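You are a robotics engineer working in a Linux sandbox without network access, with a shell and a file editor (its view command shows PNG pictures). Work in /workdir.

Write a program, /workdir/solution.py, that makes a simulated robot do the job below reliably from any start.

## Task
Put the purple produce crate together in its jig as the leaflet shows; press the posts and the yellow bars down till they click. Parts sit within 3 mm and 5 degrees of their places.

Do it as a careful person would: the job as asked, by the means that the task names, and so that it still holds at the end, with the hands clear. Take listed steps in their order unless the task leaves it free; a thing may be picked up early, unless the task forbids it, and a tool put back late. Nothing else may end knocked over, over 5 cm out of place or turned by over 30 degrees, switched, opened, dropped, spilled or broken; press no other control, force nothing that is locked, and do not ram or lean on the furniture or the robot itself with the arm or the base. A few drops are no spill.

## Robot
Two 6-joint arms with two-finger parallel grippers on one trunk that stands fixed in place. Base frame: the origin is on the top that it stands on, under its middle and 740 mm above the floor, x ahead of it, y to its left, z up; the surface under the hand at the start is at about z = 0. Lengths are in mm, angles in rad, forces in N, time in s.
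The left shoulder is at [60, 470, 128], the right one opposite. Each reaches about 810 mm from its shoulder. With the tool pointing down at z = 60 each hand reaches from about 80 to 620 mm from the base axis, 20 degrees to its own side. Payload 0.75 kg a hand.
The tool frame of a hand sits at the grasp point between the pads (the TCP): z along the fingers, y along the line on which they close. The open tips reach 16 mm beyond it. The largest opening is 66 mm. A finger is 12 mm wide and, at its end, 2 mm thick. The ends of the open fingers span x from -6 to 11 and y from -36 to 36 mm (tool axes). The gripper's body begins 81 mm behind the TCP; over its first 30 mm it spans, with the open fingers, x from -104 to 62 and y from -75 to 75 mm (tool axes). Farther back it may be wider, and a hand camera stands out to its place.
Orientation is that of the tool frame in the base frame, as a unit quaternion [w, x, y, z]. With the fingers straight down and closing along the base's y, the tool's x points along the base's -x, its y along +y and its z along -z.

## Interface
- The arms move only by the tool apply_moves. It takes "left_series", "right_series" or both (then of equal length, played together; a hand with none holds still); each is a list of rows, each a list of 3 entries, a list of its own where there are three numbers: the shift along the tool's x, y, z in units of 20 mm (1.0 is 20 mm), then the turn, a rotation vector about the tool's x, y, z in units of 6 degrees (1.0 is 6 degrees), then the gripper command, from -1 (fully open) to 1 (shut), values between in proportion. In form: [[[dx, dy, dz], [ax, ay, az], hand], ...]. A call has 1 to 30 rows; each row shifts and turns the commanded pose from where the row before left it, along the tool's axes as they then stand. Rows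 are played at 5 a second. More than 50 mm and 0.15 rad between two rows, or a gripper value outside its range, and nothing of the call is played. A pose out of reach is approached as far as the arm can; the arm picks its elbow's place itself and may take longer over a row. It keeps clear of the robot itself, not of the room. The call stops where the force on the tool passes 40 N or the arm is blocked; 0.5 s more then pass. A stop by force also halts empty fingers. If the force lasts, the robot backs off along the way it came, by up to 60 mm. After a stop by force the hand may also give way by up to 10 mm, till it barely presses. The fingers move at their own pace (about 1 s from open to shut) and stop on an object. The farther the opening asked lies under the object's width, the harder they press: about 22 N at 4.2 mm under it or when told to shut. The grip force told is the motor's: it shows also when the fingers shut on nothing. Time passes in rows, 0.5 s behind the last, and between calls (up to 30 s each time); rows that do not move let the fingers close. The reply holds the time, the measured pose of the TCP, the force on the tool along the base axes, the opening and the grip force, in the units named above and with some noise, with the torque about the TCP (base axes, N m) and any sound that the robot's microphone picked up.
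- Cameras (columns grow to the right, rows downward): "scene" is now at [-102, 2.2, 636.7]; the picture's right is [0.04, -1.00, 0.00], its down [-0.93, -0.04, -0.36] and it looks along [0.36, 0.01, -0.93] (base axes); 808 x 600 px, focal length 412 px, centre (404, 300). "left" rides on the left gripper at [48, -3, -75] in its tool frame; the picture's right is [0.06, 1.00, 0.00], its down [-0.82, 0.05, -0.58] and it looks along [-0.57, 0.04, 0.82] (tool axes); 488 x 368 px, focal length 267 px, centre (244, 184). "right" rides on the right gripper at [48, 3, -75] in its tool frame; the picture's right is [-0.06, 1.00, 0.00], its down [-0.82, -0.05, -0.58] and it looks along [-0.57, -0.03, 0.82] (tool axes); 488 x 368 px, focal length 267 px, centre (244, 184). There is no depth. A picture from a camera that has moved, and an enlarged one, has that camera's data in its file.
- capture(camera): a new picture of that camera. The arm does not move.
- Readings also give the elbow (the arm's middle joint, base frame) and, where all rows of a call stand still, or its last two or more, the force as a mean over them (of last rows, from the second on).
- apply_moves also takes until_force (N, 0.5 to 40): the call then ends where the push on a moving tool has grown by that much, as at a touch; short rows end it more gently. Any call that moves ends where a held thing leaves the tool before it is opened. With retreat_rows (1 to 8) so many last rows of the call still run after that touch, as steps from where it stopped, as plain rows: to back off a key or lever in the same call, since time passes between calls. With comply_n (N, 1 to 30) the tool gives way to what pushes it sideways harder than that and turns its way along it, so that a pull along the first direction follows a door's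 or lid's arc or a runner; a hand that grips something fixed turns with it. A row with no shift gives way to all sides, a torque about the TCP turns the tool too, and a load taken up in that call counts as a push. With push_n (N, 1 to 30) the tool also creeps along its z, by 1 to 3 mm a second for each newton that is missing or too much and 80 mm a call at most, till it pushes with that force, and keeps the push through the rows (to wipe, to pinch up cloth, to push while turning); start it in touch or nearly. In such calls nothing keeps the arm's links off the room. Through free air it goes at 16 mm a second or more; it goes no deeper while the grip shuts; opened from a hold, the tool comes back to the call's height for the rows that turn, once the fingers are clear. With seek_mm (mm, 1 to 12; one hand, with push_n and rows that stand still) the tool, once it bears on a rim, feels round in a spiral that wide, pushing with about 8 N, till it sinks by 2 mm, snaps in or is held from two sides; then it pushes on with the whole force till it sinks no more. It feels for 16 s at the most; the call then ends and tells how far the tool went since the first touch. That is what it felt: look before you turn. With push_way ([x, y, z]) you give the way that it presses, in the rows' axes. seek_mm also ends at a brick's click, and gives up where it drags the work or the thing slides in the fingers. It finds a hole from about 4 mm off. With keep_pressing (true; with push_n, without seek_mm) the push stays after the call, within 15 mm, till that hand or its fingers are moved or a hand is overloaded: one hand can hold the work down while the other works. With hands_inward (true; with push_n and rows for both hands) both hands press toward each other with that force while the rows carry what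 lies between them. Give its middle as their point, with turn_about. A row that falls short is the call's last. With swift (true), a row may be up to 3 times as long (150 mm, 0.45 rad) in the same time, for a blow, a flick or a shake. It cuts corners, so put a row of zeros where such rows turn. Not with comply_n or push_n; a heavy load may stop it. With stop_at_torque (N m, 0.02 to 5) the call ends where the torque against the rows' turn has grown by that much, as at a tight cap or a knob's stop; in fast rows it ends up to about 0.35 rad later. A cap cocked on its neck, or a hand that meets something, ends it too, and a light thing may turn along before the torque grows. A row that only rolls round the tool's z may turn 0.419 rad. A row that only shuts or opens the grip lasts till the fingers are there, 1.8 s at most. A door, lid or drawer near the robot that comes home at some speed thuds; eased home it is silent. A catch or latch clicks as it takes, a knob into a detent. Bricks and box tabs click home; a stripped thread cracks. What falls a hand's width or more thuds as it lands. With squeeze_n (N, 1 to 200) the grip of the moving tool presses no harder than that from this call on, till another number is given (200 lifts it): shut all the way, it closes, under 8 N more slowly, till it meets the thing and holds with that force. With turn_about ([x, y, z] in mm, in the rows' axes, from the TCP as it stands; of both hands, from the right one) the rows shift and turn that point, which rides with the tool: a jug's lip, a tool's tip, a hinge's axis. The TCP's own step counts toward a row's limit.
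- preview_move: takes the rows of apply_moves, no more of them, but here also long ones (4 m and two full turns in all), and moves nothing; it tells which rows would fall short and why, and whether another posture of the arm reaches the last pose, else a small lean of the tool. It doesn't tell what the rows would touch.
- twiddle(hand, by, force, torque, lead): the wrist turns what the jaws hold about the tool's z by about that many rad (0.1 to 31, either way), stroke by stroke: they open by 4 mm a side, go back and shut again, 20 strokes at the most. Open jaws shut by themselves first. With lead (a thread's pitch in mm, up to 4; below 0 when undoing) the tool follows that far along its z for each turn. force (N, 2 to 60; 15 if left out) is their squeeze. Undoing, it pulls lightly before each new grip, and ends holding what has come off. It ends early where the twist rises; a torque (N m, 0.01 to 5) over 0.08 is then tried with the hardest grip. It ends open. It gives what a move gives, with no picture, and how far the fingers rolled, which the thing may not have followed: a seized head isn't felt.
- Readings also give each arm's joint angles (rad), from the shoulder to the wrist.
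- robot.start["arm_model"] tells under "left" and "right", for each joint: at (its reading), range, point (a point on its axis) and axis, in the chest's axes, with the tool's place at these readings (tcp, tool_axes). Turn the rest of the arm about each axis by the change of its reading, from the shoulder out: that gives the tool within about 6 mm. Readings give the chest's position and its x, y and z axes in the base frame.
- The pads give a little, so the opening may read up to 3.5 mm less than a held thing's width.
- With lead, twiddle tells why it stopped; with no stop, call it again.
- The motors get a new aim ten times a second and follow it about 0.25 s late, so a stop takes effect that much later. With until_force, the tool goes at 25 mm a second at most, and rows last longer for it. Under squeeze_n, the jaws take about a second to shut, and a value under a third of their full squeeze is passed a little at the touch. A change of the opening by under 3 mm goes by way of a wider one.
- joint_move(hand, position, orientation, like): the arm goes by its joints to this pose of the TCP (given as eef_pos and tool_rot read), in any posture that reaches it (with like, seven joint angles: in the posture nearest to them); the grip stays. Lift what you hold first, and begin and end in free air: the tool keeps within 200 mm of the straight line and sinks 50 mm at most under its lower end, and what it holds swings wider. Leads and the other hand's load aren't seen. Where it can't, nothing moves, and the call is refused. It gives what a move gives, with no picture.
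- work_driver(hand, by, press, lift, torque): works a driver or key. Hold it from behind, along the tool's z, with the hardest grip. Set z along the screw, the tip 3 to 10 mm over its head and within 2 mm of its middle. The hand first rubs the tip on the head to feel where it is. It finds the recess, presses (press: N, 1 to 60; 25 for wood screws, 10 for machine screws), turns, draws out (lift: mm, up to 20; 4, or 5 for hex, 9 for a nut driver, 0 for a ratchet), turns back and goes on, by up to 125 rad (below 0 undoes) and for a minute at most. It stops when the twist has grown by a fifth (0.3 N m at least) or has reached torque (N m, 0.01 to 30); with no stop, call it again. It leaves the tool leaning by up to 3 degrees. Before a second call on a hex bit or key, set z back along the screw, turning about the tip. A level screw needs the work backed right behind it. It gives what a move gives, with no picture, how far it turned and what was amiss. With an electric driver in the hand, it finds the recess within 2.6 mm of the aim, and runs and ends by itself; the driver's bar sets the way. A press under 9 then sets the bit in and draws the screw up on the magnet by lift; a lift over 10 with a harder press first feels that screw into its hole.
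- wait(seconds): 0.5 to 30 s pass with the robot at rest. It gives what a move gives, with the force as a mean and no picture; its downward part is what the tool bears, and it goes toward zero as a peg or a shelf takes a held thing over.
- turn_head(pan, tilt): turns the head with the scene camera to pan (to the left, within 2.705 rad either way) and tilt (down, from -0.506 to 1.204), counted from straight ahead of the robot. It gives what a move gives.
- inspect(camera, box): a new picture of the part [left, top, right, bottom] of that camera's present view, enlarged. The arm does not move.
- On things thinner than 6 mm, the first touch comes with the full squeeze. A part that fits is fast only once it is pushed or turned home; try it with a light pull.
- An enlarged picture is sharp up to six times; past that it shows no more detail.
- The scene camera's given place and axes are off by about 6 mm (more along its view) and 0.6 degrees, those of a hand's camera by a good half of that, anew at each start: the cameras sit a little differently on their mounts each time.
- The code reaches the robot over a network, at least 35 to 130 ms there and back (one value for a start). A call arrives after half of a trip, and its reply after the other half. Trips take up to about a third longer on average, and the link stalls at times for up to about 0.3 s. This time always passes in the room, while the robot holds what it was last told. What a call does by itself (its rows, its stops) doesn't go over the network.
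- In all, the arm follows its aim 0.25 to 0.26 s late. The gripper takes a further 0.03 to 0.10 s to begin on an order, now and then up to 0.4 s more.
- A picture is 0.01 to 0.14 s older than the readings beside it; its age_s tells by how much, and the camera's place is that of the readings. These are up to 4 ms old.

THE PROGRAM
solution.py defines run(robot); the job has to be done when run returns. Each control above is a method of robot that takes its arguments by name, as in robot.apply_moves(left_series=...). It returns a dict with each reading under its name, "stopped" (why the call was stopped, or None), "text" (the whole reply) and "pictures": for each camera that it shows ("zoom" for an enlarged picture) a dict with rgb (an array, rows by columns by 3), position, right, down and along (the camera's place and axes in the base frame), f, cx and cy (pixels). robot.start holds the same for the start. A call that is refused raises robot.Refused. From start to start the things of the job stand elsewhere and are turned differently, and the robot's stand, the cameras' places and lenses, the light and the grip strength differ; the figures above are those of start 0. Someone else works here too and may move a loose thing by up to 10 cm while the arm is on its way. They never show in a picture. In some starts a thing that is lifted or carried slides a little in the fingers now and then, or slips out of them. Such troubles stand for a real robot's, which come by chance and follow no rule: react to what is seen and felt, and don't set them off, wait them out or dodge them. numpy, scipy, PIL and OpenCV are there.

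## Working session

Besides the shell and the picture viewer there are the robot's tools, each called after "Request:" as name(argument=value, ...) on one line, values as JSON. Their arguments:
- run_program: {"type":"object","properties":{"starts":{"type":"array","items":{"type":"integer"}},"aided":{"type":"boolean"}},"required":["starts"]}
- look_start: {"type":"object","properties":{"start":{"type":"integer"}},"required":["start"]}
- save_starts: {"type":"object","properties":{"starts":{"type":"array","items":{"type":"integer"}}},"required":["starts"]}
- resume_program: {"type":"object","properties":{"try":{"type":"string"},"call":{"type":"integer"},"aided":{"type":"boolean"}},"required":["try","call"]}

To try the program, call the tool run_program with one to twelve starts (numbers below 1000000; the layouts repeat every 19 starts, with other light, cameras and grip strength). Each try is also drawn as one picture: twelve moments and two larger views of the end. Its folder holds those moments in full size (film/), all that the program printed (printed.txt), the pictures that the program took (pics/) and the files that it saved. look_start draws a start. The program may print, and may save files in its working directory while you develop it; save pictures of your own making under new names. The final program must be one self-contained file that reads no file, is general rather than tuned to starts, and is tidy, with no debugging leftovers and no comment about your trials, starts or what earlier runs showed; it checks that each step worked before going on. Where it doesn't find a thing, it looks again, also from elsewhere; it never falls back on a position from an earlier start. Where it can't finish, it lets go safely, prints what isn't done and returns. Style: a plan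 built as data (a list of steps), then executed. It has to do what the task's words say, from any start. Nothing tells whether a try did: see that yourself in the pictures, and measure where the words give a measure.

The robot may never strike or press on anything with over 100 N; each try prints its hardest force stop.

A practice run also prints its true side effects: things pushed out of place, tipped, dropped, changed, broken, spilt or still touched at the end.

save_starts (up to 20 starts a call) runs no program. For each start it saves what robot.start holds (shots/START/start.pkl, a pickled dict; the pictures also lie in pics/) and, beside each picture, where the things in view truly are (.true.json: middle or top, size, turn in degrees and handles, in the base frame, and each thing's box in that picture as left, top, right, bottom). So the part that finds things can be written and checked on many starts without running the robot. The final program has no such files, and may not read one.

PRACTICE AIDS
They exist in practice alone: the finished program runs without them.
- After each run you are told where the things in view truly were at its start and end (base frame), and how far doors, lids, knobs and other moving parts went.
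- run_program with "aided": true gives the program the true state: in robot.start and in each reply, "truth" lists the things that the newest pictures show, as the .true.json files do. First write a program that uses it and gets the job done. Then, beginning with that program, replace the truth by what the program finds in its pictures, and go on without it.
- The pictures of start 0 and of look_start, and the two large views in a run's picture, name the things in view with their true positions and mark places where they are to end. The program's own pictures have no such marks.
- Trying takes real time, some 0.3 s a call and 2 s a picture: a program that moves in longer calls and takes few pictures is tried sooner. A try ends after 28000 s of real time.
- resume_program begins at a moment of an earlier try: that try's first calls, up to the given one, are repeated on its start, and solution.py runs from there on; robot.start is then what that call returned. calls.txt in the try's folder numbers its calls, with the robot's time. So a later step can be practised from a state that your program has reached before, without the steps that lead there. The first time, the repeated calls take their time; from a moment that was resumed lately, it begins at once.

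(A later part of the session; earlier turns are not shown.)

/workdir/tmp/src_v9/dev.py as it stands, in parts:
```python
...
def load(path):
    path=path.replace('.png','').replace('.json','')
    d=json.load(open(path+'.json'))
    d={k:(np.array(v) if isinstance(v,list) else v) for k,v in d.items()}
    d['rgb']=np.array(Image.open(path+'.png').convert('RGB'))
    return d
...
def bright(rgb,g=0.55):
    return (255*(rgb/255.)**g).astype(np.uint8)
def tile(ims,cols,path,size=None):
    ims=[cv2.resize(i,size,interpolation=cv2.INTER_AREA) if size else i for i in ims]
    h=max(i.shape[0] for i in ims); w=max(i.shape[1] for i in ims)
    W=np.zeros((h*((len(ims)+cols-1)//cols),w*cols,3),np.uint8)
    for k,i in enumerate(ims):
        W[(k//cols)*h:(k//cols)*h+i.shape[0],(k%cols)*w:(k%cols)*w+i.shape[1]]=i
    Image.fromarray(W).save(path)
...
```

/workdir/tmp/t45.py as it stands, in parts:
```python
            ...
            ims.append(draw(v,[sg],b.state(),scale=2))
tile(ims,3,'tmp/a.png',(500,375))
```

Request:
run_program(starts=[304,305,306,307,308,309,310,311,312,313,314,315])

```text
start 304: the program ran to its end; ended at 887 s after 485 calls; force stops 0; side effects: none; picture: runs/041_start304/film.png
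truly, at the start (base frame, mm): long crate wall middle [215.0, 388.0, 55.0], turned 13.0 degrees; long crate wall middle [224.0, 345.0, 55.0], turned 13.0 degrees; short crate wall middle [234.0, 302.0, 55.0], turned 13.0 degrees; short crate wall middle [243.0, 259.0, 55.0], turned 13.0 degrees; corner post middle [258.0, -189.0, 67.0], turned -76.0 degrees; corner post middle [319.0, -175.0, 67.0], turned -76.0 degrees; corner post middle [273.0, -250.0, 67.0], turned -76.0 degrees; corner post middle [333.0, -235.0, 67.0], turned -76.0 degrees; stacking bar middle [22.0, -153.0, 10.0], turned -15.0 degrees; stacking bar middle [122.0, -308.0, 10.0], turned 13.0 degrees; leaflet middle [507.0, 56.0, 133.0], turned -86.0 degrees; wall stand middle [229.0, 326.0, 15.0], turned -77.0 degrees; crate floor middle [199.0, 0.0, 14.0], turned -90.0 degrees; post block middle [296.0, -212.0, 10.0], turned -76.0 degrees
truly, at the end (base frame, mm): long crate wall middle [124.0, 1.0, 71.0], turned -90.0 degrees; long crate wall middle [275.0, 1.0, 71.0], turned -90.0 degrees; short crate wall middle [199.0, -115.0, 71.0], turned 0.0 degrees; short crate wall middle [200.0, 115.0, 71.0], turned 0.0 degrees; corner post middle [125.0, 116.0, 71.0], turned 179.0 degrees; corner post middle [275.0, 115.0, 71.0], turned 89.0 degrees; corner post middle [124.0, -114.0, 71.0], turned -91.0 degrees; corner post middle [274.0, -115.0, 71.0], turned -90.0 degrees; stacking bar middle [199.0, -115.0, 129.0], turned -90.0 degrees; stacking bar middle [200.0, 115.0, 129.0], turned 90.0 degrees; wall stand middle [228.0, 327.0, 15.0], turned -77.0 degrees; post block middle [296.0, -212.0, 10.0], turned -76.0 degrees
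The crate is together.

start 305: the program ran to its end; ended at 925 s after 488 calls; force stops 0; side effects: none; picture: runs/041_start305/film.png
truly, at the start (base frame, mm): long crate wall middle [153.0, 340.0, 55.0], turned 21.0 degrees; long crate wall middle [169.0, 299.0, 55.0], turned 21.0 degrees; short crate wall middle [186.0, 258.0, 55.0], turned 21.0 degrees; short crate wall middle [202.0, 217.0, 55.0], turned 21.0 degrees; corner post middle [177.0, -289.0, 67.0], turned -64.0 degrees; corner post middle [232.0, -262.0, 67.0], turned -64.0 degrees; corner post middle [204.0, -345.0, 67.0], turned -64.0 degrees; corner post middle [259.0, -318.0, 67.0], turned -64.0 degrees; stacking bar middle [41.0, -240.0, 10.0], turned -7.0 degrees; stacking bar middle [109.0, -314.0, 10.0], turned -7.0 degrees; leaflet middle [468.0, -96.0, 133.0], turned -81.0 degrees; crate floor middle [199.0, 0.0, 14.0], turned -90.0 degrees; post block middle [218.0, -304.0, 10.0], turned -64.0 degrees; wall stand middle [176.0, 281.0, 15.0], turned -69.0 degrees
truly, at the end (base frame, mm): long crate wall middle [124.0, -1.0, 71.0], turned -90.0 degrees; long crate wall middle [274.0, -1.0, 71.0], turned -90.0 degrees; short crate wall middle [198.0, -115.0, 71.0], turned 0.0 degrees; short crate wall middle [199.0, 114.0, 71.0], turned 0.0 degrees; corner post middle [124.0, -116.0, 71.0], turned -90.0 degrees; corner post middle [274.0, -116.0, 71.0], turned -91.0 degrees; corner post middle [124.0, 114.0, 71.0], turned 0.0 degrees; corner post middle [274.0, 114.0, 71.0], turned 89.0 degrees; stacking bar middle [199.0, 114.0, 129.0], turned 90.0 degrees; stacking bar middle [199.0, -116.0, 129.0], turned -90.0 degrees; post block middle [218.0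, -304.0, 10.0], turned -64.0 degrees; wall stand middle [176.0, 281.0, 15.0], turned -69.0 degrees; leaflet middle [468.0, -96.0, 133.0], turned -81.0 degrees
The crate is together.

start 306: the program ran to its end; ended at 875 s after 485 calls; force stops 0; side effects: none; picture: runs/041_start306/film.png
truly, at the start (base frame, mm): long crate wall middle [168.0, 368.0, 55.0], turned 15.0 degrees; long crate wall middle [180.0, 325.0, 55.0], turned 15.0 degrees; short crate wall middle [191.0, 283.0, 55.0], turned 15.0 degrees; short crate wall middle [202.0, 240.0, 55.0], turned 15.0 degrees; corner post middle [250.0, -265.0, 67.0], turned -116.0 degrees; corner post middle [306.0, -292.0, 67.0], turned -116.0 degrees; corner post middle [223.0, -321.0, 67.0], turned -116.0 degrees; corner post middle [279.0, -348.0, 67.0], turned -116.0 degrees; stacking bar middle [25.0, -269.0, 10.0], turned 7.0 degrees; stacking bar middle [124.0, -257.0, 10.0], turned -7.0 degrees; leaflet middle [502.0, 80.0, 133.0], turned -86.0 degrees; crate floor middle [199.0, 0.0, 14.0], turned -90.0 degrees; post block middle [265.0, -307.0, 10.0], turned -116.0 degrees; wall stand middle [184.0, 307.0, 15.0], turned -75.0 degrees
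truly, at the end (base frame, mm): long crate wall middle [124.0, -1.0, 71.0], turned 90.0 degrees; long crate wall middle [274.0, -2.0, 71.0], turned -90.0 degrees; short crate wall middle [198.0, -116.0, 71.0], turned 0.0 degrees; short crate wall middle [200.0, 114.0, 71.0], turned 0.0 degrees; corner post middle [275.0, 114.0, 71.0], turned -1.0 degrees; corner post middle [274.0, -116.0, 71.0], turned -180.0 degrees; corner post middle [125.0, 115.0, 71.0], turned 89.0 degrees; corner post middle [124.0, -115.0, 71.0], turned 179.0 degrees; stacking bar middle [200.0, 114.0, 129.0], turned -90.0 degrees; stacking bar middle [199.0, -116.0, 129.0], turned -90.0 degrees; post block middle [265.0, -307.0, 10.0], turned -116.0 degrees; wall stand middle [184.0, 307.0, 15.0], turned -75.0 degrees; leaflet middle [502.0, 80.0, 133.0], turned -86.0 degrees
The crate is together.

start 307: the program ran to its end; ended at 886 s after 486 calls; force stops 0; side effects: none; picture: runs/041_start307/film.png
truly, at the start (base frame, mm): long crate wall middle [121.0, 333.0, 55.0], turned 11.0 degrees; long crate wall middle [129.0, 290.0, 55.0], turned 11.0 degrees; short crate wall middle [137.0, 247.0, 55.0], turned 11.0 degrees; short crate wall middle [145.0, 204.0, 55.0], turned 11.0 degrees; corner post middle [300.0, -251.0, 67.0], turned -95.0 degrees; corner post middle [362.0, -257.0, 67.0], turned -95.0 degrees; corner post middle [295.0, -313.0, 67.0], turned -95.0 degrees; corner post middle [356.0, -319.0, 67.0], turned -95.0 degrees; stacking bar middle [51.0, -173.0, 10.0], turned 5.0 degrees; stacking bar middle [193.0, -322.0, 10.0], turned -28.0 degrees; post block middle [328.0, -285.0, 10.0], turned -95.0 degrees; leaflet middle [466.0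, 57.0, 133.0], turned -96.0 degrees; crate floor middle [199.0, 0.0, 14.0], turned -90.0 degrees; wall stand middle [133.0, 271.0, 15.0], turned -79.0 degrees
truly, at the end (base frame, mm): long crate wall middle [124.0, 0.0, 71.0], turned 90.0 degrees; long crate wall middle [274.0, 0.0, 71.0], turned -90.0 degrees; short crate wall middle [199.0, -115.0, 71.0], turned 0.0 degrees; short crate wall middle [199.0, 115.0, 71.0], turned 0.0 degrees; corner post middle [274.0, -116.0, 71.0], turned -180.0 degrees; corner post middle [274.0, 114.0, 71.0], turned 89.0 degrees; corner post middle [124.0, -115.0, 71.0], turned -91.0 degrees; corner post middle [124.0, 115.0, 71.0], turned 89.0 degrees; stacking bar middle [199.0, -115.0, 129.0], turned -90.0 degrees; stacking bar middle [199.0, 115.0, 129.0], turned 90.0 degrees; post block middle [328.0, -285.0, 10.0], turned -95.0 degrees; wall stand middle [133.0, 271.0, 15.0], turned -79.0 degrees; leaflet middle [466.0, 57.0, 133.0], turned -96.0 degrees
The crate is together.

start 308: the program ran to its end; ended at 899 s after 477 calls; force stops 0; side effects: none; picture: runs/041_start308/film.png
truly, at the start (base frame, mm): long crate wall middle [260.0, 370.0, 55.0], turned 2.0 degrees; long crate wall middle [262.0, 326.0, 55.0], turned 2.0 degrees; short crate wall middle [264.0, 282.0, 55.0], turned 2.0 degrees; short crate wall middle [266.0, 238.0, 55.0], turned 2.0 degrees; corner post middle [177.0, -264.0, 67.0], turned -87.0 degrees; corner post middle [239.0, -261.0, 67.0], turned -87.0 degrees; corner post middle [180.0, -326.0, 67.0], turned -87.0 degrees; corner post middle [242.0, -323.0, 67.0], turned -87.0 degrees; stacking bar middle [47.0, -280.0, 10.0], turned 2.0 degrees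; stacking bar middle [115.0, -257.0, 10.0], turned 8.0 degrees; leaflet middle [497.0, 18.0, 133.0], turned -87.0 degrees; crate floor middle [199.0, 0.0, 14.0], turned -90.0 degrees; post block middle [209.0, -293.0, 10.0], turned -87.0 degrees; wall stand middle [263.0, 307.0, 15.0], turned -88.0 degrees
truly, at the end (base frame, mm): long crate wall middle [125.0, 0.0, 71.0], turned -90.0 degrees; long crate wall middle [275.0, -1.0, 71.0], turned -90.0 degrees; short crate wall middle [199.0, -115.0, 71.0], turned -180.0 degrees; short crate wall middle [199.0, 114.0, 71.0], turned 0.0 degrees; corner post middle [275.0, 115.0, 71.0], turned 0.0 degrees; corner post middle [275.0, -115.0, 71.0], turned 180.0 degrees; corner post middle [125.0, 115.0, 71.0], turned 89.0 degrees; corner post middle [125.0, -115.0, 71.0], turned -91.0 degrees; stacking bar middle [200.0, 115.0, 129.0], turned 90.0 degrees; stacking bar middle [200.0, -115.0, 129.0], turned -90.0 degrees; wall stand middle [263.0, 307.0, 15.0], turned -88.0 degrees; post block middle [209.0, -293.0, 10.0], turned -87.0 degrees
The crate is together.

start 309: the program ran to its end; ended at 879 s after 485 calls; force stops 0; side effects: none; picture: runs/041_start309/film.png
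truly, at the start (base frame, mm): long crate wall middle [110.0, 335.0, 55.0], turned -11.0 degrees; long crate wall middle [102.0, 291.0, 55.0], turned -11.0 degrees; short crate wall middle [94.0, 248.0, 55.0], turned -11.0 degrees; short crate wall middle [86.0, 205.0, 55.0], turned -11.0 degrees; corner post middle [186.0, -265.0, 67.0], turned -83.0 degrees; corner post middle [247.0, -257.0, 67.0], turned -83.0 degrees; corner post middle [194.0, -326.0, 67.0], turned -83.0 degrees; corner post middle [255.0, -318.0, 67.0], turned -83.0 degrees; stacking bar middle [13.0, -296.0, 10.0], turned 16.0 degrees; stacking bar middle [99.0, -252.0, 10.0], turned -10.0 degrees; leaflet middle [447.0, 122.0, 133.0], turned -90.0 degrees; crate floor middle [199.0, 0.0, 14.0], turned -90.0 degrees; post block middle [220.0, -292.0, 10.0], turned -83.0 degrees; wall stand middle [99.0, 272.0, 15.0], turned -101.0 degrees
truly, at the end (base frame, mm): long crate wall middle [124.0, 0.0, 71.0], turned 90.0 degrees; long crate wall middle [274.0, 0.0, 71.0], turned -90.0 degrees; short crate wall middle [199.0, -115.0, 71.0], turned 0.0 degrees; short crate wall middle [198.0, 115.0, 71.0], turned 0.0 degrees; corner post middle [124.0, 115.0, 71.0], turned 0.0 degrees; corner post middle [274.0, 115.0, 71.0], turned 90.0 degrees; corner post middle [124.0, -115.0, 71.0], turned -91.0 degrees; corner post middle [274.0, -115.0, 71.0], turned -90.0 degrees; stacking bar middle [199.0, 115.0, 129.0], turned -90.0 degrees; stacking bar middle [199.0, -115.0, 129.0], turned -90.0 degrees; post block middle [220.0, -292.0, 10.0], turned -83.0 degrees; wall stand middle [99.0, 272.0, 15.0], turned -101.0 degrees; leaflet middle [447.0, 122.0, 133.0], turned -90.0 degrees
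The crate is together.

start 310: the program ran to its end; ended at 887 s after 481 calls; force stops 0; side effects: none; picture: runs/041_start310/film.png
truly, at the start (base frame, mm): long crate wall middle [213.0, 326.0, 55.0], turned 4.0 degrees; long crate wall middle [217.0, 282.0, 55.0], turned 4.0 degrees; short crate wall middle [220.0, 238.0, 55.0], turned 4.0 degrees; short crate wall middle [224.0, 195.0, 55.0], turned 4.0 degrees; corner post middle [203.0, -187.0, 67.0], turned -91.0 degrees; corner post middle [265.0, -188.0, 67.0], turned -91.0 degrees; corner post middle [202.0, -249.0, 67.0], turned -91.0 degrees; corner post middle [264.0, -250.0, 67.0], turned -91.0 degrees; stacking bar middle [24.0, -272.0, 10.0], turned 12.0 degrees; stacking bar middle [117.0, -282.0, 10.0], turned -16.0 degrees; leaflet middle [515.0, 32.0, 133.0], turned -86.0 degrees; post block middle [234.0, -218.0, 10.0], turned -91.0 degrees; crate floor middle [199.0, 0.0, 14.0], turned -90.0 degrees; wall stand middle [218.0, 263.0, 15.0], turned -86.0 degrees
truly, at the end (base frame, mm): long crate wall middle [125.0, 0.0, 71.0], turned -90.0 degrees; long crate wall middle [275.0, -1.0, 71.0], turned -90.0 degrees; short crate wall middle [199.0, -115.0, 71.0], turned 180.0 degrees; short crate wall middle [200.0, 115.0, 71.0], turned 0.0 degrees; corner post middle [275.0, 114.0, 71.0], turned 0.0 degrees; corner post middle [274.0, -115.0, 71.0], turned -180.0 degrees; corner post middle [125.0, 115.0, 71.0], turned 89.0 degrees; corner post middle [124.0, -115.0, 71.0], turned 179.0 degrees; stacking bar middle [200.0, 115.0, 129.0], turned -90.0 degrees; stacking bar middle [199.0, -115.0, 129.0], turned -90.0 degrees; wall stand middle [218.0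, 263.0, 15.0], turned -86.0 degrees; post block middle [234.0, -218.0, 10.0], turned -91.0 degrees
The crate is together.

start 311: the program ran to its end; ended at 909 s after 482 calls; force stops 0; side effects: none; picture: runs/041_start311/film.png
truly, at the start (base frame, mm): long crate wall middle [205.0, 360.0, 55.0], turned 36.0 degrees; long crate wall middle [231.0, 324.0, 55.0], turned 36.0 degrees; short crate wall middle [257.0, 289.0, 55.0], turned 36.0 degrees; short crate wall middle [283.0, 253.0, 55.0], turned 36.0 degrees; corner post middle [223.0, -249.0, 67.0], turned -61.0 degrees; corner post middle [277.0, -218.0, 67.0], turned -61.0 degrees; corner post middle [254.0, -303.0, 67.0], turned -61.0 degrees; corner post middle [308.0, -272.0, 67.0], turned -61.0 degrees; stacking bar middle [33.0, -225.0, 10.0], turned 5.0 degrees; stacking bar middle [132.0, -273.0, 10.0], turned -8.0 degrees; leaflet middle [481.0, 54.0, 133.0], turned -82.0 degrees; post block middle [266.0, -261.0, 10.0], turned -61.0 degrees; crate floor middle [199.0, 0.0, 14.0], turned -90.0 degrees; wall stand middle [242.0, 309.0, 15.0], turned -54.0 degrees
truly, at the end (base frame, mm): long crate wall middle [124.0, 1.0, 71.0], turned 90.0 degrees; long crate wall middle [274.0, 0.0, 71.0], turned 90.0 degrees; short crate wall middle [199.0, -114.0, 71.0], turned 0.0 degrees; short crate wall middle [200.0, 116.0, 71.0], turned -1.0 degrees; corner post middle [124.0, -114.0, 71.0], turned -91.0 degrees; corner post middle [274.0, -114.0, 71.0], turned -90.0 degrees; corner post middle [124.0, 116.0, 71.0], turned 0.0 degrees; corner post middle [274.0, 116.0, 71.0], turned 90.0 degrees; stacking bar middle [199.0, 116.0, 129.0], turned -90.0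 degrees; stacking bar middle [199.0, -114.0, 129.0], turned -90.0 degrees; wall stand middle [242.0, 309.0, 15.0], turned -54.0 degrees; post block middle [266.0, -261.0, 10.0], turned -61.0 degrees; leaflet middle [481.0, 54.0, 133.0], turned -82.0 degrees
The crate is together.

start 312: the program ran to its end; ended at 945 s after 499 calls; force stops 0; side effects: none; picture: runs/041_start312/film.png
truly, at the start (base frame, mm): long crate wall middle [113.0, 333.0, 55.0], turned 2.0 degrees; long crate wall middle [115.0, 289.0, 55.0], turned 2.0 degrees; short crate wall middle [117.0, 245.0, 55.0], turned 2.0 degrees; short crate wall middle [119.0, 201.0, 55.0], turned 2.0 degrees; corner post middle [175.0, -286.0, 67.0], turned -90.0 degrees; corner post middle [237.0, -286.0, 67.0], turned -90.0 degrees; corner post middle [176.0, -348.0, 67.0], turned -90.0 degrees; corner post middle [238.0, -348.0, 67.0], turned -90.0 degrees; stacking bar middle [22.0, -258.0, 10.0], turned -7.0 degrees; stacking bar middle [89.0, -304.0, 10.0], turned 3.0 degrees; leaflet middle [468.0, -82.0, 133.0], turned -98.0 degrees; crate floor middle [199.0, 0.0, 14.0], turned -90.0 degrees; post block middle [207.0, -317.0, 10.0], turned -90.0 degrees; wall stand middle [116.0, 270.0, 15.0], turned -88.0 degrees
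truly, at the end (base frame, mm): long crate wall middle [124.0, 0.0, 71.0], turned 90.0 degrees; long crate wall middle [273.0, -1.0, 71.0], turned -90.0 degrees; short crate wall middle [198.0, -116.0, 71.0], turned 180.0 degrees; short crate wall middle [199.0, 115.0, 71.0], turned 0.0 degrees; corner post middle [273.0, -116.0, 71.0], turned -180.0 degrees; corner post middle [274.0, 114.0, 71.0], turned 89.0 degrees; corner post middle [123.0, -115.0, 71.0], turned 179.0 degrees; corner post middle [124.0, 115.0, 71.0], turned 89.0 degrees; stacking bar middle [199.0, 114.0, 129.0], turned 89.0 degrees; stacking bar middle [198.0, -116.0, 129.0], turned -90.0 degrees; post block middle [207.0, -317.0, 10.0], turned -90.0 degrees; wall stand middle [116.0, 270.0, 15.0], turned -88.0 degrees; leaflet middle [468.0, -82.0, 133.0], turned -98.0 degrees
Setback on trying to press on the left bar: bar 2 is not where it was
The crate is together.

start 313: the program ran to its end; ended at 943 s after 508 calls; force stops 0; side effects: none; picture: runs/041_start313/film.png
truly, at the start (base frame, mm): long crate wall middle [78.0, 349.0, 55.0], turned 5.0 degrees; long crate wall middle [82.0, 305.0, 55.0], turned 5.0 degrees; short crate wall middle [86.0, 261.0, 55.0], turned 5.0 degrees; short crate wall middle [90.0, 217.0, 55.0], turned 5.0 degrees; corner post middle [241.0, -203.0, 67.0], turned -74.0 degrees; corner post middle [301.0, -186.0, 67.0], turned -74.0 degrees; corner post middle [258.0, -262.0, 67.0], turned -74.0 degrees; corner post middle [318.0, -246.0, 67.0], turned -74.0 degrees; stacking bar middle [29.0, -279.0, 10.0], turned 14.0 degrees; stacking bar middle [97.0, -306.0, 10.0], turned -2.0 degrees; leaflet middle [520.0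, -56.0, 133.0], turned -93.0 degrees; crate floor middle [199.0, 0.0, 14.0], turned -90.0 degrees; post block middle [279.0, -224.0, 10.0], turned -74.0 degrees; wall stand middle [84.0, 286.0, 15.0], turned -85.0 degrees
truly, at the end (base frame, mm): long crate wall middle [124.0, 1.0, 71.0], turned 90.0 degrees; long crate wall middle [274.0, -1.0, 71.0], turned -90.0 degrees; short crate wall middle [198.0, -116.0, 71.0], turned 180.0 degrees; short crate wall middle [200.0, 115.0, 71.0], turned 179.0 degrees; corner post middle [123.0, -115.0, 71.0], turned -92.0 degrees; corner post middle [273.0, -116.0, 71.0], turned -90.0 degrees; corner post middle [125.0, 115.0, 71.0], turned -1.0 degrees; corner post middle [275.0, 114.0, 71.0], turned 89.0 degrees; stacking bar middle [200.0, 115.0, 129.0], turned 89.0 degrees; stacking bar middle [198.0, -115.0, 129.0], turned -90.0 degrees; post block middle [279.0, -224.0, 10.0], turned -74.0 degrees; wall stand middle [84.0, 287.0, 15.0], turned -85.0 degrees
The crate is together.

start 314: the program ran to its end; ended at 875 s after 486 calls; force stops 0; side effects: none; picture: runs/041_start314/film.png
truly, at the start (base frame, mm): long crate wall middle [91.0, 330.0, 55.0], turned 35.0 degrees; long crate wall middle [116.0, 294.0, 55.0], turned 35.0 degrees; short crate wall middle [141.0, 258.0, 55.0], turned 35.0 degrees; short crate wall middle [165.0, 222.0, 55.0], turned 35.0 degrees; corner post middle [213.0, -256.0, 67.0], turned -87.0 degrees; corner post middle [274.0, -253.0, 67.0], turned -87.0 degrees; corner post middle [215.0, -318.0, 67.0], turned -87.0 degrees; corner post middle [277.0, -315.0, 67.0], turned -87.0 degrees; stacking bar middle [27.0, -163.0, 10.0], turned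 -17.0 degrees; stacking bar middle [158.0, -264.0, 10.0], turned -2.0 degrees; leaflet middle [458.0, -25.0, 133.0], turned -95.0 degrees; crate floor middle [199.0, 0.0, 14.0], turned -90.0 degrees; post block middle [245.0, -285.0, 10.0], turned -87.0 degrees; wall stand middle [127.0, 278.0, 15.0], turned -55.0 degrees
truly, at the end (base frame, mm): long crate wall middle [125.0, -1.0, 71.0], turned -90.0 degrees; long crate wall middle [275.0, -1.0, 71.0], turned -90.0 degrees; short crate wall middle [200.0, -116.0, 71.0], turned 0.0 degrees; short crate wall middle [199.0, 115.0, 71.0], turned 180.0 degrees; corner post middle [125.0, 115.0, 71.0], turned 0.0 degrees; corner post middle [275.0, 114.0, 71.0], turned 89.0 degrees; corner post middle [125.0, -115.0, 71.0], turned -91.0 degrees; corner post middle [275.0, -116.0, 71.0], turned -90.0 degrees; stacking bar middle [200.0, 114.0, 129.0], turned 90.0 degrees; stacking bar middle [200.0, -116.0, 129.0], turned -90.0 degrees; post block middle [245.0, -285.0, 10.0], turned -87.0 degrees; wall stand middle [126.0, 279.0, 15.0], turned -56.0 degrees
The crate is together.

start 315: the program ran to its end; ended at 870 s after 482 calls; force stops 0; side effects: none; picture: runs/041_start315/film.png
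truly, at the start (base frame, mm): long crate wall middle [231.0, 381.0, 55.0], turned 29.0 degrees; long crate wall middle [253.0, 343.0, 55.0], turned 29.0 degrees; short crate wall middle [274.0, 305.0, 55.0], turned 29.0 degrees; short crate wall middle [296.0, 266.0, 55.0], turned 29.0 degrees; corner post middle [211.0, -297.0, 67.0], turned -63.0 degrees; corner post middle [266.0, -269.0, 67.0], turned -63.0 degrees; corner post middle [238.0, -352.0, 67.0], turned -63.0 degrees; corner post middle [294.0, -324.0, 67.0], turned -63.0 degrees; stacking bar middle [14.0, -216.0, 10.0], turned -23.0 degrees; stacking bar middle [128.0, -320.0, 10.0], turned -12.0 degrees; leaflet middle [454.0, -66.0, 133.0], turned -96.0 degrees; crate floor middle [199.0, 0.0, 14.0], turned -90.0 degrees; post block middle [252.0, -311.0, 10.0], turned -63.0 degrees; wall stand middle [262.0, 326.0, 15.0], turned -61.0 degrees
truly, at the end (base frame, mm): long crate wall middle [124.0, -2.0, 71.0], turned 90.0 degrees; long crate wall middle [274.0, -2.0, 71.0], turned -90.0 degrees; short crate wall middle [198.0, -116.0, 71.0], turned 0.0 degrees; short crate wall middle [199.0, 114.0, 71.0], turned 0.0 degrees; corner post middle [124.0, -116.0, 71.0], turned -91.0 degrees; corner post middle [274.0, -116.0, 71.0], turned -90.0 degrees; corner post middle [124.0, 114.0, 71.0], turned 0.0 degrees; corner post middle [274.0, 114.0, 71.0], turned 89.0 degrees; stacking bar middle [199.0, 114.0, 129.0], turned 90.0 degrees; stacking bar middle [199.0, -116.0, 129.0], turned -90.0 degrees; wall stand middle [262.0, 327.0, 15.0], turned -61.0 degrees; post block middle [252.0, -311.0, 10.0], turned -63.0 degrees; leaflet middle [454.0, -66.0, 133.0], turned -96.0 degrees
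The crate is together.
```

Request:
run_program(starts=[316,317,318,319,320,321,322])

```text
start 316: the program ran to its end; ended at 828 s after 476 calls; force stops 0; side effects: none; picture: runs/042_start316/film.png
truly, at the start (base frame, mm): long crate wall middle [196.0, 338.0, 55.0], turned -10.0 degrees; long crate wall middle [188.0, 294.0, 55.0], turned -10.0 degrees; short crate wall middle [180.0, 251.0, 55.0], turned -10.0 degrees; short crate wall middle [172.0, 208.0, 55.0], turned -10.0 degrees; corner post middle [286.0, -185.0, 67.0], turned -103.0 degrees; corner post middle [346.0, -199.0, 67.0], turned -103.0 degrees; corner post middle [272.0, -245.0, 67.0], turned -103.0 degrees; corner post middle [332.0, -259.0, 67.0], turned -103.0 degrees; stacking bar middle [49.0, -303.0, 10.0], turned 9.0 degrees; stacking bar middle [148.0, -267.0, 10.0], turned 27.0 degrees; leaflet middle [514.0, 34.0, 133.0], turned -86.0 degrees; post block middle [309.0, -222.0, 10.0], turned -103.0 degrees; crate floor middle [199.0, 0.0, 14.0], turned -90.0 degrees; wall stand middle [184.0, 275.0, 15.0], turned -100.0 degrees
truly, at the end (base frame, mm): long crate wall middle [125.0, 0.0, 71.0], turned -90.0 degrees; long crate wall middle [274.0, 0.0, 71.0], turned -90.0 degrees; short crate wall middle [199.0, -114.0, 71.0], turned 180.0 degrees; short crate wall middle [199.0, 115.0, 71.0], turned 0.0 degrees; corner post middle [275.0, 115.0, 71.0], turned -1.0 degrees; corner post middle [274.0, -115.0, 71.0], turned 180.0 degrees; corner post middle [125.0, 116.0, 71.0], turned 89.0 degrees; corner post middle [124.0, -114.0, 71.0], turned 179.0 degrees; stacking bar middle [199.0, -114.0, 129.0], turned -90.0 degrees; stacking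 bar middle [200.0, 116.0, 129.0], turned 90.0 degrees; wall stand middle [184.0, 276.0, 15.0], turned -100.0 degrees; post block middle [309.0, -222.0, 10.0], turned -103.0 degrees
The crate is together.

start 317: the program ran to its end; ended at 860 s after 493 calls; force stops 0; side effects: none; picture: runs/042_start317/film.png
truly, at the start (base frame, mm): long crate wall middle [236.0, 348.0, 55.0], turned -5.0 degrees; long crate wall middle [232.0, 304.0, 55.0], turned -5.0 degrees; short crate wall middle [228.0, 260.0, 55.0], turned -5.0 degrees; short crate wall middle [224.0, 216.0, 55.0], turned -5.0 degrees; corner post middle [207.0, -261.0, 67.0], turned -117.0 degrees; corner post middle [262.0, -289.0, 67.0], turned -117.0 degrees; corner post middle [178.0, -316.0, 67.0], turned -117.0 degrees; corner post middle [234.0, -344.0, 67.0], turned -117.0 degrees; stacking bar middle [40.0, -297.0, 10.0], turned -13.0 degrees; stacking bar middle [116.0, -279.0, 10.0], turned 5.0 degrees; crate floor middle [199.0, 0.0, 14.0], turned -90.0 degrees; leaflet middle [494.0, -124.0, 133.0], turned -92.0 degrees; post block middle [220.0, -303.0, 10.0], turned -117.0 degrees; wall stand middle [230.0, 285.0, 15.0], turned -95.0 degrees
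truly, at the end (base frame, mm): long crate wall middle [124.0, -1.0, 71.0], turned -90.0 degrees; long crate wall middle [274.0, -1.0, 71.0], turned -90.0 degrees; short crate wall middle [199.0, -115.0, 71.0], turned 0.0 degrees; short crate wall middle [199.0, 114.0, 71.0], turned 0.0 degrees; corner post middle [274.0, 114.0, 71.0], turned -1.0 degrees; corner post middle [274.0, -116.0, 71.0], turned 180.0 degrees; corner post middle [124.0, 115.0, 71.0], turned 90.0 degrees; corner post middle [124.0, -115.0, 71.0], turned 179.0 degrees; stacking bar middle [199.0, 114.0, 129.0], turned -90.0 degrees; stacking bar middle [199.0, -116.0, 129.0], turned -90.0 degrees; post block middle [220.0, -303.0, 10.0], turned -117.0 degrees; wall stand middle [230.0, 285.0, 15.0], turned -95.0 degrees; leaflet middle [494.0, -124.0, 133.0], turned -92.0 degrees
The crate is together.

start 318: the program ran to its end; ended at 833 s after 480 calls; force stops 0; side effects: none; picture: runs/042_start318/film.png
truly, at the start (base frame, mm): long crate wall middle [261.0, 369.0, 55.0], turned -20.0 degrees; long crate wall middle [246.0, 327.0, 55.0], turned -20.0 degrees; short crate wall middle [231.0, 286.0, 55.0], turned -20.0 degrees; short crate wall middle [216.0, 245.0, 55.0], turned -20.0 degrees; corner post middle [266.0, -277.0, 67.0], turned -74.0 degrees; corner post middle [325.0, -260.0, 67.0], turned -74.0 degrees; corner post middle [282.0, -337.0, 67.0], turned -74.0 degrees; corner post middle [342.0, -320.0, 67.0], turned -74.0 degrees; stacking bar middle [20.0, -274.0, 10.0], turned -4.0 degrees; stacking bar middle [181.0, -275.0, 10.0], turned 16.0 degrees; leaflet middle [525.0, -12.0, 133.0], turned -91.0 degrees; crate floor middle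 [199.0, 0.0, 14.0], turned -90.0 degrees; post block middle [304.0, -299.0, 10.0], turned -74.0 degrees; wall stand middle [239.0, 309.0, 15.0], turned -110.0 degrees
truly, at the end (base frame, mm): long crate wall middle [125.0, -1.0, 71.0], turned -90.0 degrees; long crate wall middle [274.0, -1.0, 71.0], turned -90.0 degrees; short crate wall middle [199.0, -115.0, 71.0], turned 0.0 degrees; short crate wall middle [200.0, 114.0, 71.0], turned 0.0 degrees; corner post middle [124.0, -116.0, 71.0], turned -91.0 degrees; corner post middle [274.0, -116.0, 71.0], turned -90.0 degrees; corner post middle [124.0, 114.0, 71.0], turned 0.0 degrees; corner post middle [274.0, 114.0, 71.0], turned 89.0 degrees; stacking bar middle [199.0, 114.0, 129.0], turned -90.0 degrees; stacking bar middle [199.0, -116.0, 129.0], turned -90.0 degrees; wall stand middle [239.0, 309.0, 15.0], turned -110.0 degrees; post block middle [304.0, -299.0, 10.0], turned -74.0 degrees
The crate is together.

start 319: the program ran to its end; ended at 872 s after 494 calls; force stops 0; side effects: none; picture: runs/042_start319/film.png
truly, at the start (base frame, mm): long crate wall middle [297.0, 355.0, 55.0], turned -7.0 degrees; long crate wall middle [292.0, 311.0, 55.0], turned -7.0 degrees; short crate wall middle [287.0, 267.0, 55.0], turned -7.0 degrees; short crate wall middle [282.0, 224.0, 55.0], turned -7.0 degrees; corner post middle [280.0, -275.0, 67.0], turned -70.0 degrees; corner post middle [338.0, -254.0, 67.0], turned -70.0 degrees; corner post middle [301.0, -334.0, 67.0], turned -70.0 degrees; corner post middle [359.0, -313.0, 67.0], turned -70.0 degrees; stacking bar middle [3.0, -268.0, 10.0], turned 7.0 degrees; stacking bar middle [211.0, -326.0, 10.0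], turned -9.0 degrees; leaflet middle [520.0, 74.0, 133.0], turned -91.0 degrees; crate floor middle [199.0, 0.0, 14.0], turned -90.0 degrees; wall stand middle [289.0, 292.0, 15.0], turned -97.0 degrees; post block middle [319.0, -294.0, 10.0], turned -70.0 degrees
truly, at the end (base frame, mm): long crate wall middle [124.0, 0.0, 71.0], turned -90.0 degrees; long crate wall middle [273.0, -1.0, 71.0], turned 90.0 degrees; short crate wall middle [198.0, -115.0, 71.0], turned 0.0 degrees; short crate wall middle [200.0, 114.0, 71.0], turned 0.0 degrees; corner post middle [123.0, -115.0, 71.0], turned -90.0 degrees; corner post middle [273.0, -116.0, 71.0], turned -90.0 degrees; corner post middle [124.0, 115.0, 71.0], turned -1.0 degrees; corner post middle [274.0, 114.0, 71.0], turned 89.0 degrees; stacking bar middle [199.0, 115.0, 129.0], turned 90.0 degrees; stacking bar middle [198.0, -115.0, 129.0], turned -90.0 degrees; wall stand middle [289.0, 290.0, 15.0], turned -97.0 degrees; post block middle [319.0, -294.0, 10.0], turned -70.0 degrees
Setback on trying to press on the left bar: something is in the left hand's way
The crate is together.

start 320: the program ran to its end; ended at 895 s after 494 calls; force stops 0; side effects: none; picture: runs/042_start320/film.png
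truly, at the start (base frame, mm): long crate wall middle [242.0, 354.0, 55.0], turned 15.0 degrees; long crate wall middle [253.0, 312.0, 55.0], turned 15.0 degrees; short crate wall middle [265.0, 269.0, 55.0], turned 15.0 degrees; short crate wall middle [276.0, 227.0, 55.0], turned 15.0 degrees; corner post middle [264.0, -175.0, 67.0], turned -91.0 degrees; corner post middle [326.0, -176.0, 67.0], turned -91.0 degrees; corner post middle [263.0, -237.0, 67.0], turned -91.0 degrees; corner post middle [325.0, -238.0, 67.0], turned -91.0 degrees; stacking bar middle [2.0, -250.0, 10.0], turned 7.0 degrees; stacking bar middle [114.0, -324.0, 10.0], turned 26.0 degrees; leaflet middle [483.0, -129.0, 133.0], turned -84.0 degrees; post block middle [295.0, -207.0, 10.0], turned -91.0 degrees; crate floor middle [199.0, 0.0, 14.0], turned -90.0 degrees; wall stand middle [258.0, 293.0, 15.0], turned -75.0 degrees
truly, at the end (base frame, mm): long crate wall middle [123.0, -1.0, 71.0], turned -90.0 degrees; long crate wall middle [273.0, -1.0, 71.0], turned -90.0 degrees; short crate wall middle [198.0, -116.0, 71.0], turned 0.0 degrees; short crate wall middle [198.0, 114.0, 71.0], turned 0.0 degrees; corner post middle [123.0, 114.0, 71.0], turned 90.0 degrees; corner post middle [273.0, -116.0, 71.0], turned -180.0 degrees; corner post middle [273.0, 114.0, 71.0], turned 89.0 degrees; corner post middle [123.0, -116.0, 71.0], turned -91.0 degrees; stacking bar middle [198.0, 114.0, 129.0], turned -90.0 degrees; stacking bar middle [198.0, -116.0, 129.0], turned -90.0 degrees; wall stand middle [258.0, 293.0, 15.0], turned -75.0 degrees; post block middle [295.0, -207.0, 10.0], turned -91.0 degrees; leaflet middle [483.0, -129.0, 133.0], turned -84.0 degrees
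Setback on trying to press on the right bar: bar 1 is not where it was
The crate is together.

start 321: the program ran to its end; ended at 1005 s after 570 calls; force stops 0; side effects: none; picture: runs/042_start321/film.png
truly, at the start (base frame, mm): long crate wall middle [198.0, 336.0, 55.0], turned 9.0 degrees; long crate wall middle [205.0, 292.0, 55.0], turned 9.0 degrees; short crate wall middle [213.0, 249.0, 55.0], turned 9.0 degrees; short crate wall middle [220.0, 205.0, 55.0], turned 9.0 degrees; corner post middle [230.0, -262.0, 67.0], turned -88.0 degrees; corner post middle [292.0, -259.0, 67.0], turned -88.0 degrees; corner post middle [232.0, -324.0, 67.0], turned -88.0 degrees; corner post middle [294.0, -321.0, 67.0], turned -88.0 degrees; stacking bar middle [45.0, -265.0, 10.0], turned -5.0 degrees; stacking bar middle [148.0, -276.0, 10.0], turned 20.0 degrees; crate floor middle [199.0, 0.0, 14.0], turned -90.0 degrees; leaflet middle [472.0, 65.0, 133.0], turned -91.0 degrees; post block middle [262.0, -291.0, 10.0], turned -88.0 degrees; wall stand middle [209.0, 273.0, 15.0], turned -81.0 degrees
truly, at the end (base frame, mm): long crate wall middle [124.0, 0.0, 71.0], turned -90.0 degrees; long crate wall middle [274.0, -1.0, 71.0], turned -90.0 degrees; short crate wall middle [198.0, -115.0, 71.0], turned 0.0 degrees; short crate wall middle [200.0, 114.0, 71.0], turned 0.0 degrees; corner post middle [273.0, -116.0, 71.0], turned 179.0 degrees; corner post middle [274.0, 114.0, 71.0], turned 90.0 degrees; corner post middle [123.0, -115.0, 71.0], turned -91.0 degrees; corner post middle [124.0, 115.0, 71.0], turned 90.0 degrees; stacking bar middle [199.0, 115.0, 129.0], turned 90.0 degrees; stacking bar middle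 [198.0, -115.0, 129.0], turned -90.0 degrees; post block middle [262.0, -291.0, 10.0], turned -88.0 degrees; wall stand middle [208.0, 273.0, 15.0], turned -81.0 degrees; leaflet middle [472.0, 65.0, 133.0], turned -91.0 degrees
Setback on trying to slide in the near long wall: long wall 2 slipped out of the left hand
Setback on trying to draw the hands back: stopped in row 1 (left hand): the held thing left the tool; the commanded pose is now the measured one
The crate is together.

start 322: the program ran to its end; ended at 829 s after 475 calls; force stops 0; side effects: none; picture: runs/042_start322/film.png
truly, at the start (base frame, mm): long crate wall middle [240.0, 314.0, 55.0], turned -35.0 degrees; long crate wall middle [215.0, 279.0, 55.0], turned -35.0 degrees; short crate wall middle [189.0, 243.0, 55.0], turned -35.0 degrees; short crate wall middle [164.0, 207.0, 55.0], turned -35.0 degrees; corner post middle [188.0, -276.0, 67.0], turned -91.0 degrees; corner post middle [250.0, -277.0, 67.0], turned -91.0 degrees; corner post middle [187.0, -338.0, 67.0], turned -91.0 degrees; corner post middle [249.0, -339.0, 67.0], turned -91.0 degrees; stacking bar middle [57.0, -285.0, 10.0], turned 4.0 degrees; stacking bar middle [130.0, -322.0, 10.0], turned -4.0 degrees; crate floor middle [199.0, -50.0, 14.0], turned -90.0 degrees; leaflet middle [509.0, -26.0, 133.0], turned -85.0 degrees; wall stand middle [203.0, 263.0, 15.0], turned -125.0 degrees; post block middle [219.0, -308.0, 10.0], turned -91.0 degrees
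truly, at the end (base frame, mm): long crate wall middle [123.0, -51.0, 71.0], turned -90.0 degrees; long crate wall middle [274.0, -50.0, 71.0], turned -90.0 degrees; short crate wall middle [198.0, -166.0, 71.0], turned 0.0 degrees; short crate wall middle [198.0, 64.0, 71.0], turned 0.0 degrees; corner post middle [124.0, -166.0, 71.0], turned 179.0 degrees; corner post middle [274.0, -166.0, 71.0], turned -90.0 degrees; corner post middle [124.0, 64.0, 71.0], turned -90.0 degrees; corner post middle [274.0, 64.0, 71.0], turned 89.0 degrees; stacking bar middle [199.0, 64.0, 129.0], turned 90.0 degrees; stacking bar middle [199.0, -166.0, 129.0], turned 90.0 degrees; post block middle [219.0, -308.0, 10.0], turned -91.0 degrees; wall stand middle [203.0, 263.0, 15.0], turned -125.0 degrees; crate floor middle [199.0, -51.0, 14.0], turned -90.0 degrees
The crate is together.
```

View /workdir/runs/041_start312/film.png

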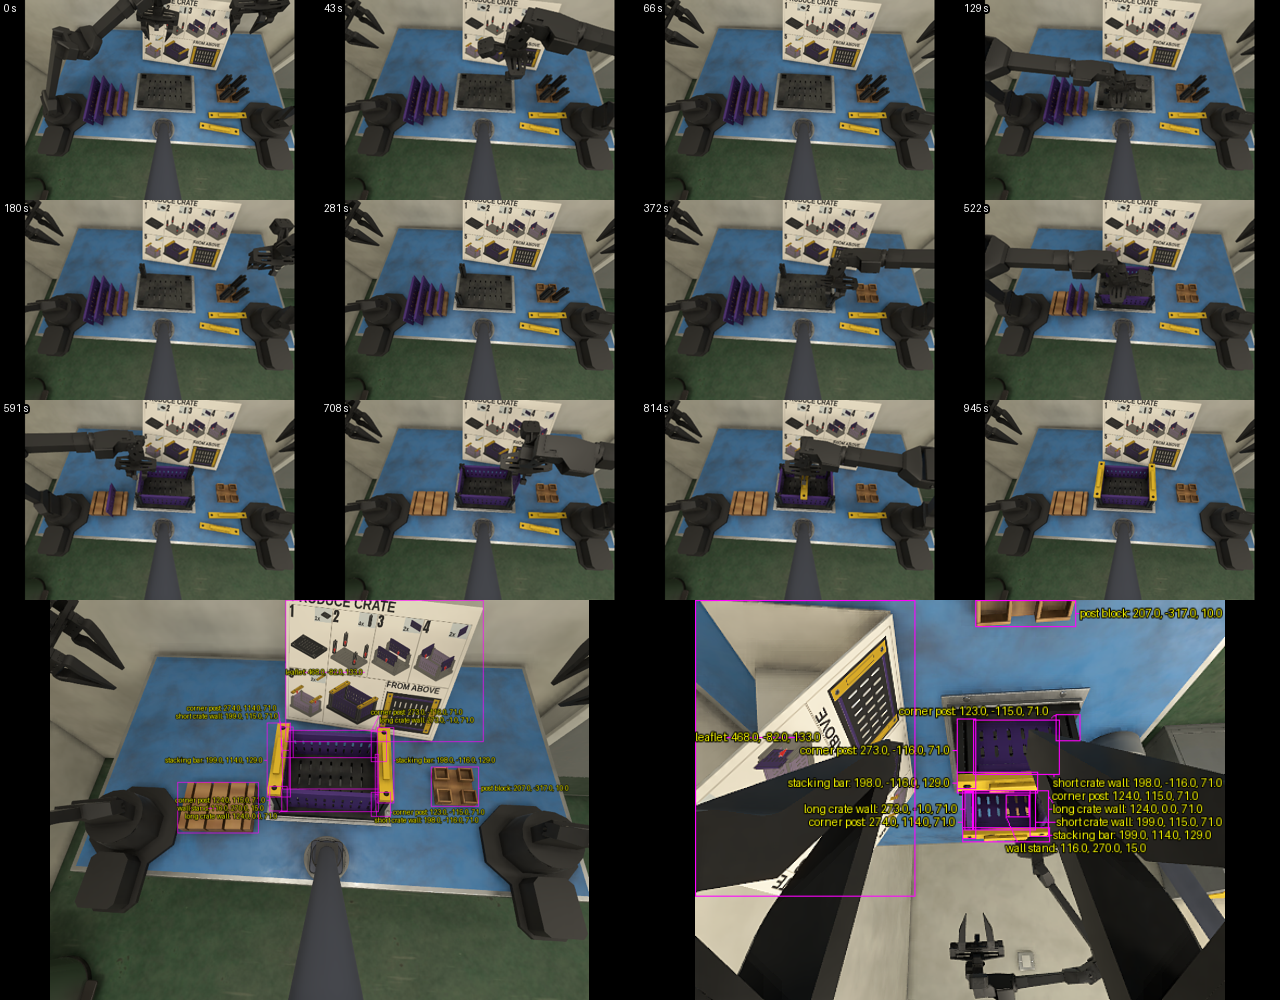

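```bash
cd /workdir && ls runs/042_start321 | head; head -3 runs/042_start321/calls.txt | cut -c1-200; grep -n -i -E 'left the tool|stopped|thud' runs/042_start321/calls.txt | cut -c1-220 | head; echo; grep -n -i -E 'stopped|thud|pop' runs/042_start319/calls.txt | cut -c1-220 | head; cat runs/042_start321/printed.txt
```

```text
calls.txt
film
film.png
pics
printed.txt
solution.py
1 0.9 s joint_move
2 7.5 s apply_moves
3 8.5 s apply_moves

Setback on trying to slide in the near long wall: long wall 2 slipped out of the left hand
Setback on trying to draw the hands back: stopped in row 1 (left hand): the held thing left the tool; the commanded pose is now the measured one
The crate is together.
```

View /workdir/runs/042_start321/film.png

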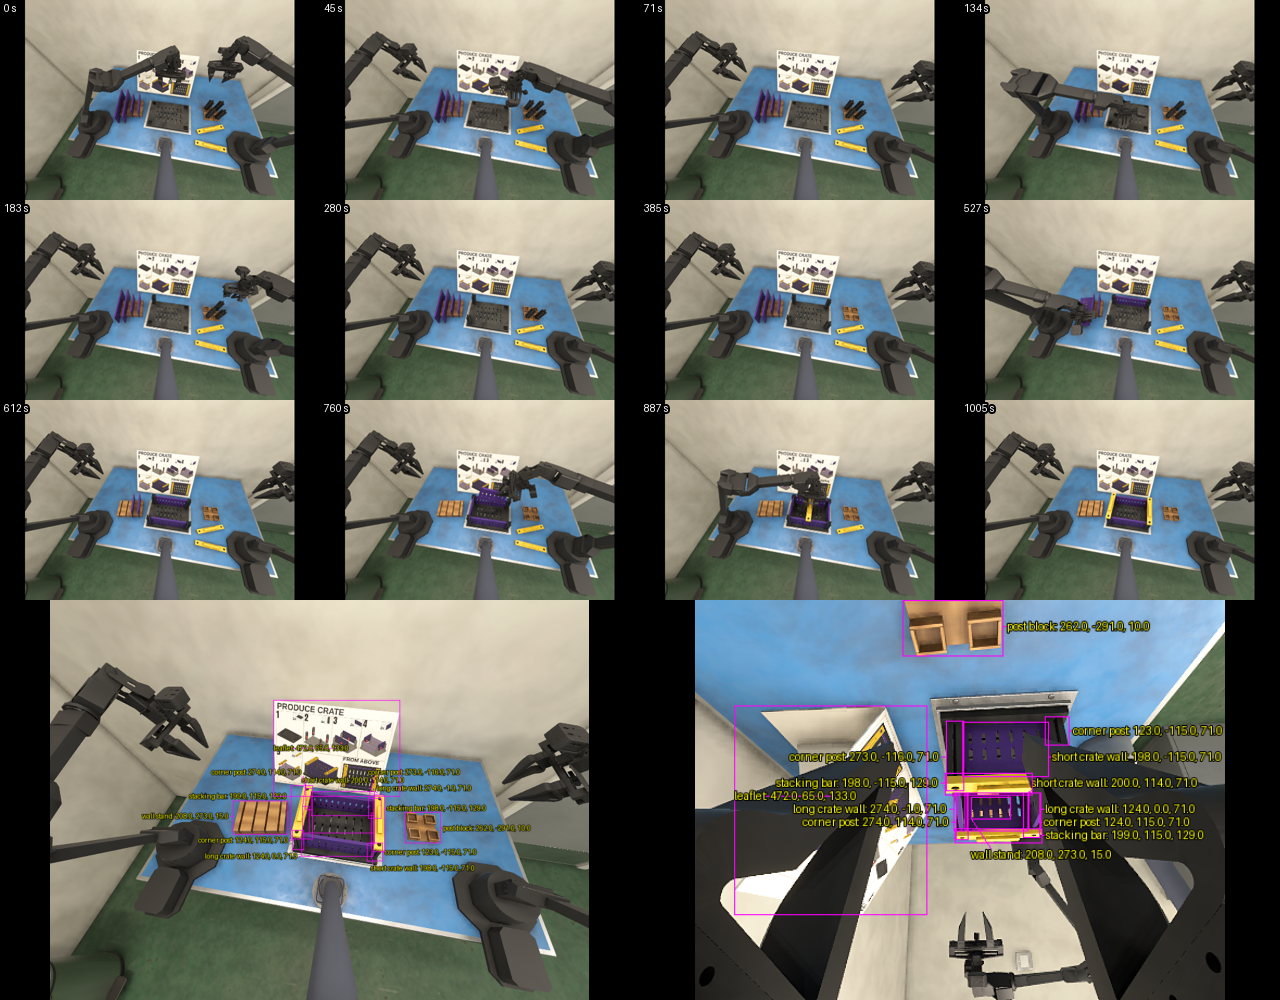

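```bash
cd /workdir && for d in runs/041_start312 runs/042_start319 runs/042_start320 runs/042_start321; do echo == $d; grep -n wait $d/calls.txt | tr '\n' ';'; echo; done; ls runs/042_start321/pics | sed -n '1,8p'; ls runs/042_start321/pics | wc -l; cat runs/042_start321/pics/$(ls runs/042_start321/pics | grep json | sed -n 30p) | head -c 600; echo; grep -c -E 'capture|inspect' runs/042_start321/calls.txt
```

```text
== runs/041_start312
398:398 761.8 s wait;399:399 763.4 s wait;
== runs/042_start319
421:421 760.2 s wait;422:422 761.8 s wait;
== runs/042_start320
451:451 826.9 s wait;452:452 828.5 s wait;
== runs/042_start321
271:271 483.4 s wait;272:272 485.0 s wait;274:274 487.3 s wait;275:275 488.9 s wait;
000_left.json
000_left.png
000_right.json
000_right.png
000_scene.json
000_scene.png
008_scene.json
008_scene.png
460
{"position": [-87.9, 11.6, 650.1], "right": [0.1585, -0.9874, 0.0], "down": [-0.8289, -0.1331, -0.5434], "along": [0.5365, 0.0861, -0.8395], "f": 1482.2, "cx": 217.1, "cy": 186.9, "age_s": 0.035}
227
```

```bash
cd /workdir && python3 - <<'EOF'
import glob,re,sys
sys.path.insert(0,'src')
from dev import *
ims=[]
for d,c in (('041_start312',398),('042_start320',451),('042_start319',421),('042_start321',271)):
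    calls=[l.split() for l in open(f'runs/{d}/calls.txt')]
    shots=[int(l[0]) for l in calls if l[3] in('capture','inspect')]
    files=sorted(glob.glob(f'runs/{d}/pics/*.png'),key=lambda f:int(f.split('/')[-1].split('_')[0]))[3:]
    print(d,len(shots),len(files),[(l[0],l[3]) for l in calls[c-8:c]])
    m=dict(zip(shots,files))
    before=[s for s in shots if s<c][-3:]; after=[s for s in shots if s>c][:2]
    for s in before+after:
        im=cv2.resize(bright(load(m[s])['rgb'],0.75),(380,285),interpolation=cv2.INTER_AREA)
        cv2.putText(im,f'{d[-3:]} call {s}',(5,18),0,0.55,(255,255,0),2); ims.append(im)
tile(ims,5,'tmp/a.png')
EOF
```

```text
041_start312 204 204 [('391', 'inspect'), ('392', 'capture'), ('393', 'inspect'), ('394', 'inspect'), ('395', 'apply_moves'), ('396', 'apply_moves'), ('397', 'capture'), ('398', 'wait')]
042_start320 203 203 [('444', 'apply_moves'), ('445', 'inspect'), ('446', 'capture'), ('447', 'inspect'), ('448', 'apply_moves'), ('449', 'apply_moves'), ('450', 'capture'), ('451', 'wait')]
042_start319 203 203 [('414', 'apply_moves'), ('415', 'apply_moves'), ('416', 'capture'), ('417', 'apply_moves'), ('418', 'apply_moves'), ('419', 'capture'), ('420', 'apply_moves'), ('421', 'wait')]
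042_start321 227 227 [('264', 'capture'), ('265', 'apply_moves'), ('266', 'apply_moves'), ('267', 'apply_moves'), ('268', 'apply_moves'), ('269', 'apply_moves'), ('270', 'apply_moves'), ('271', 'wait')]
```

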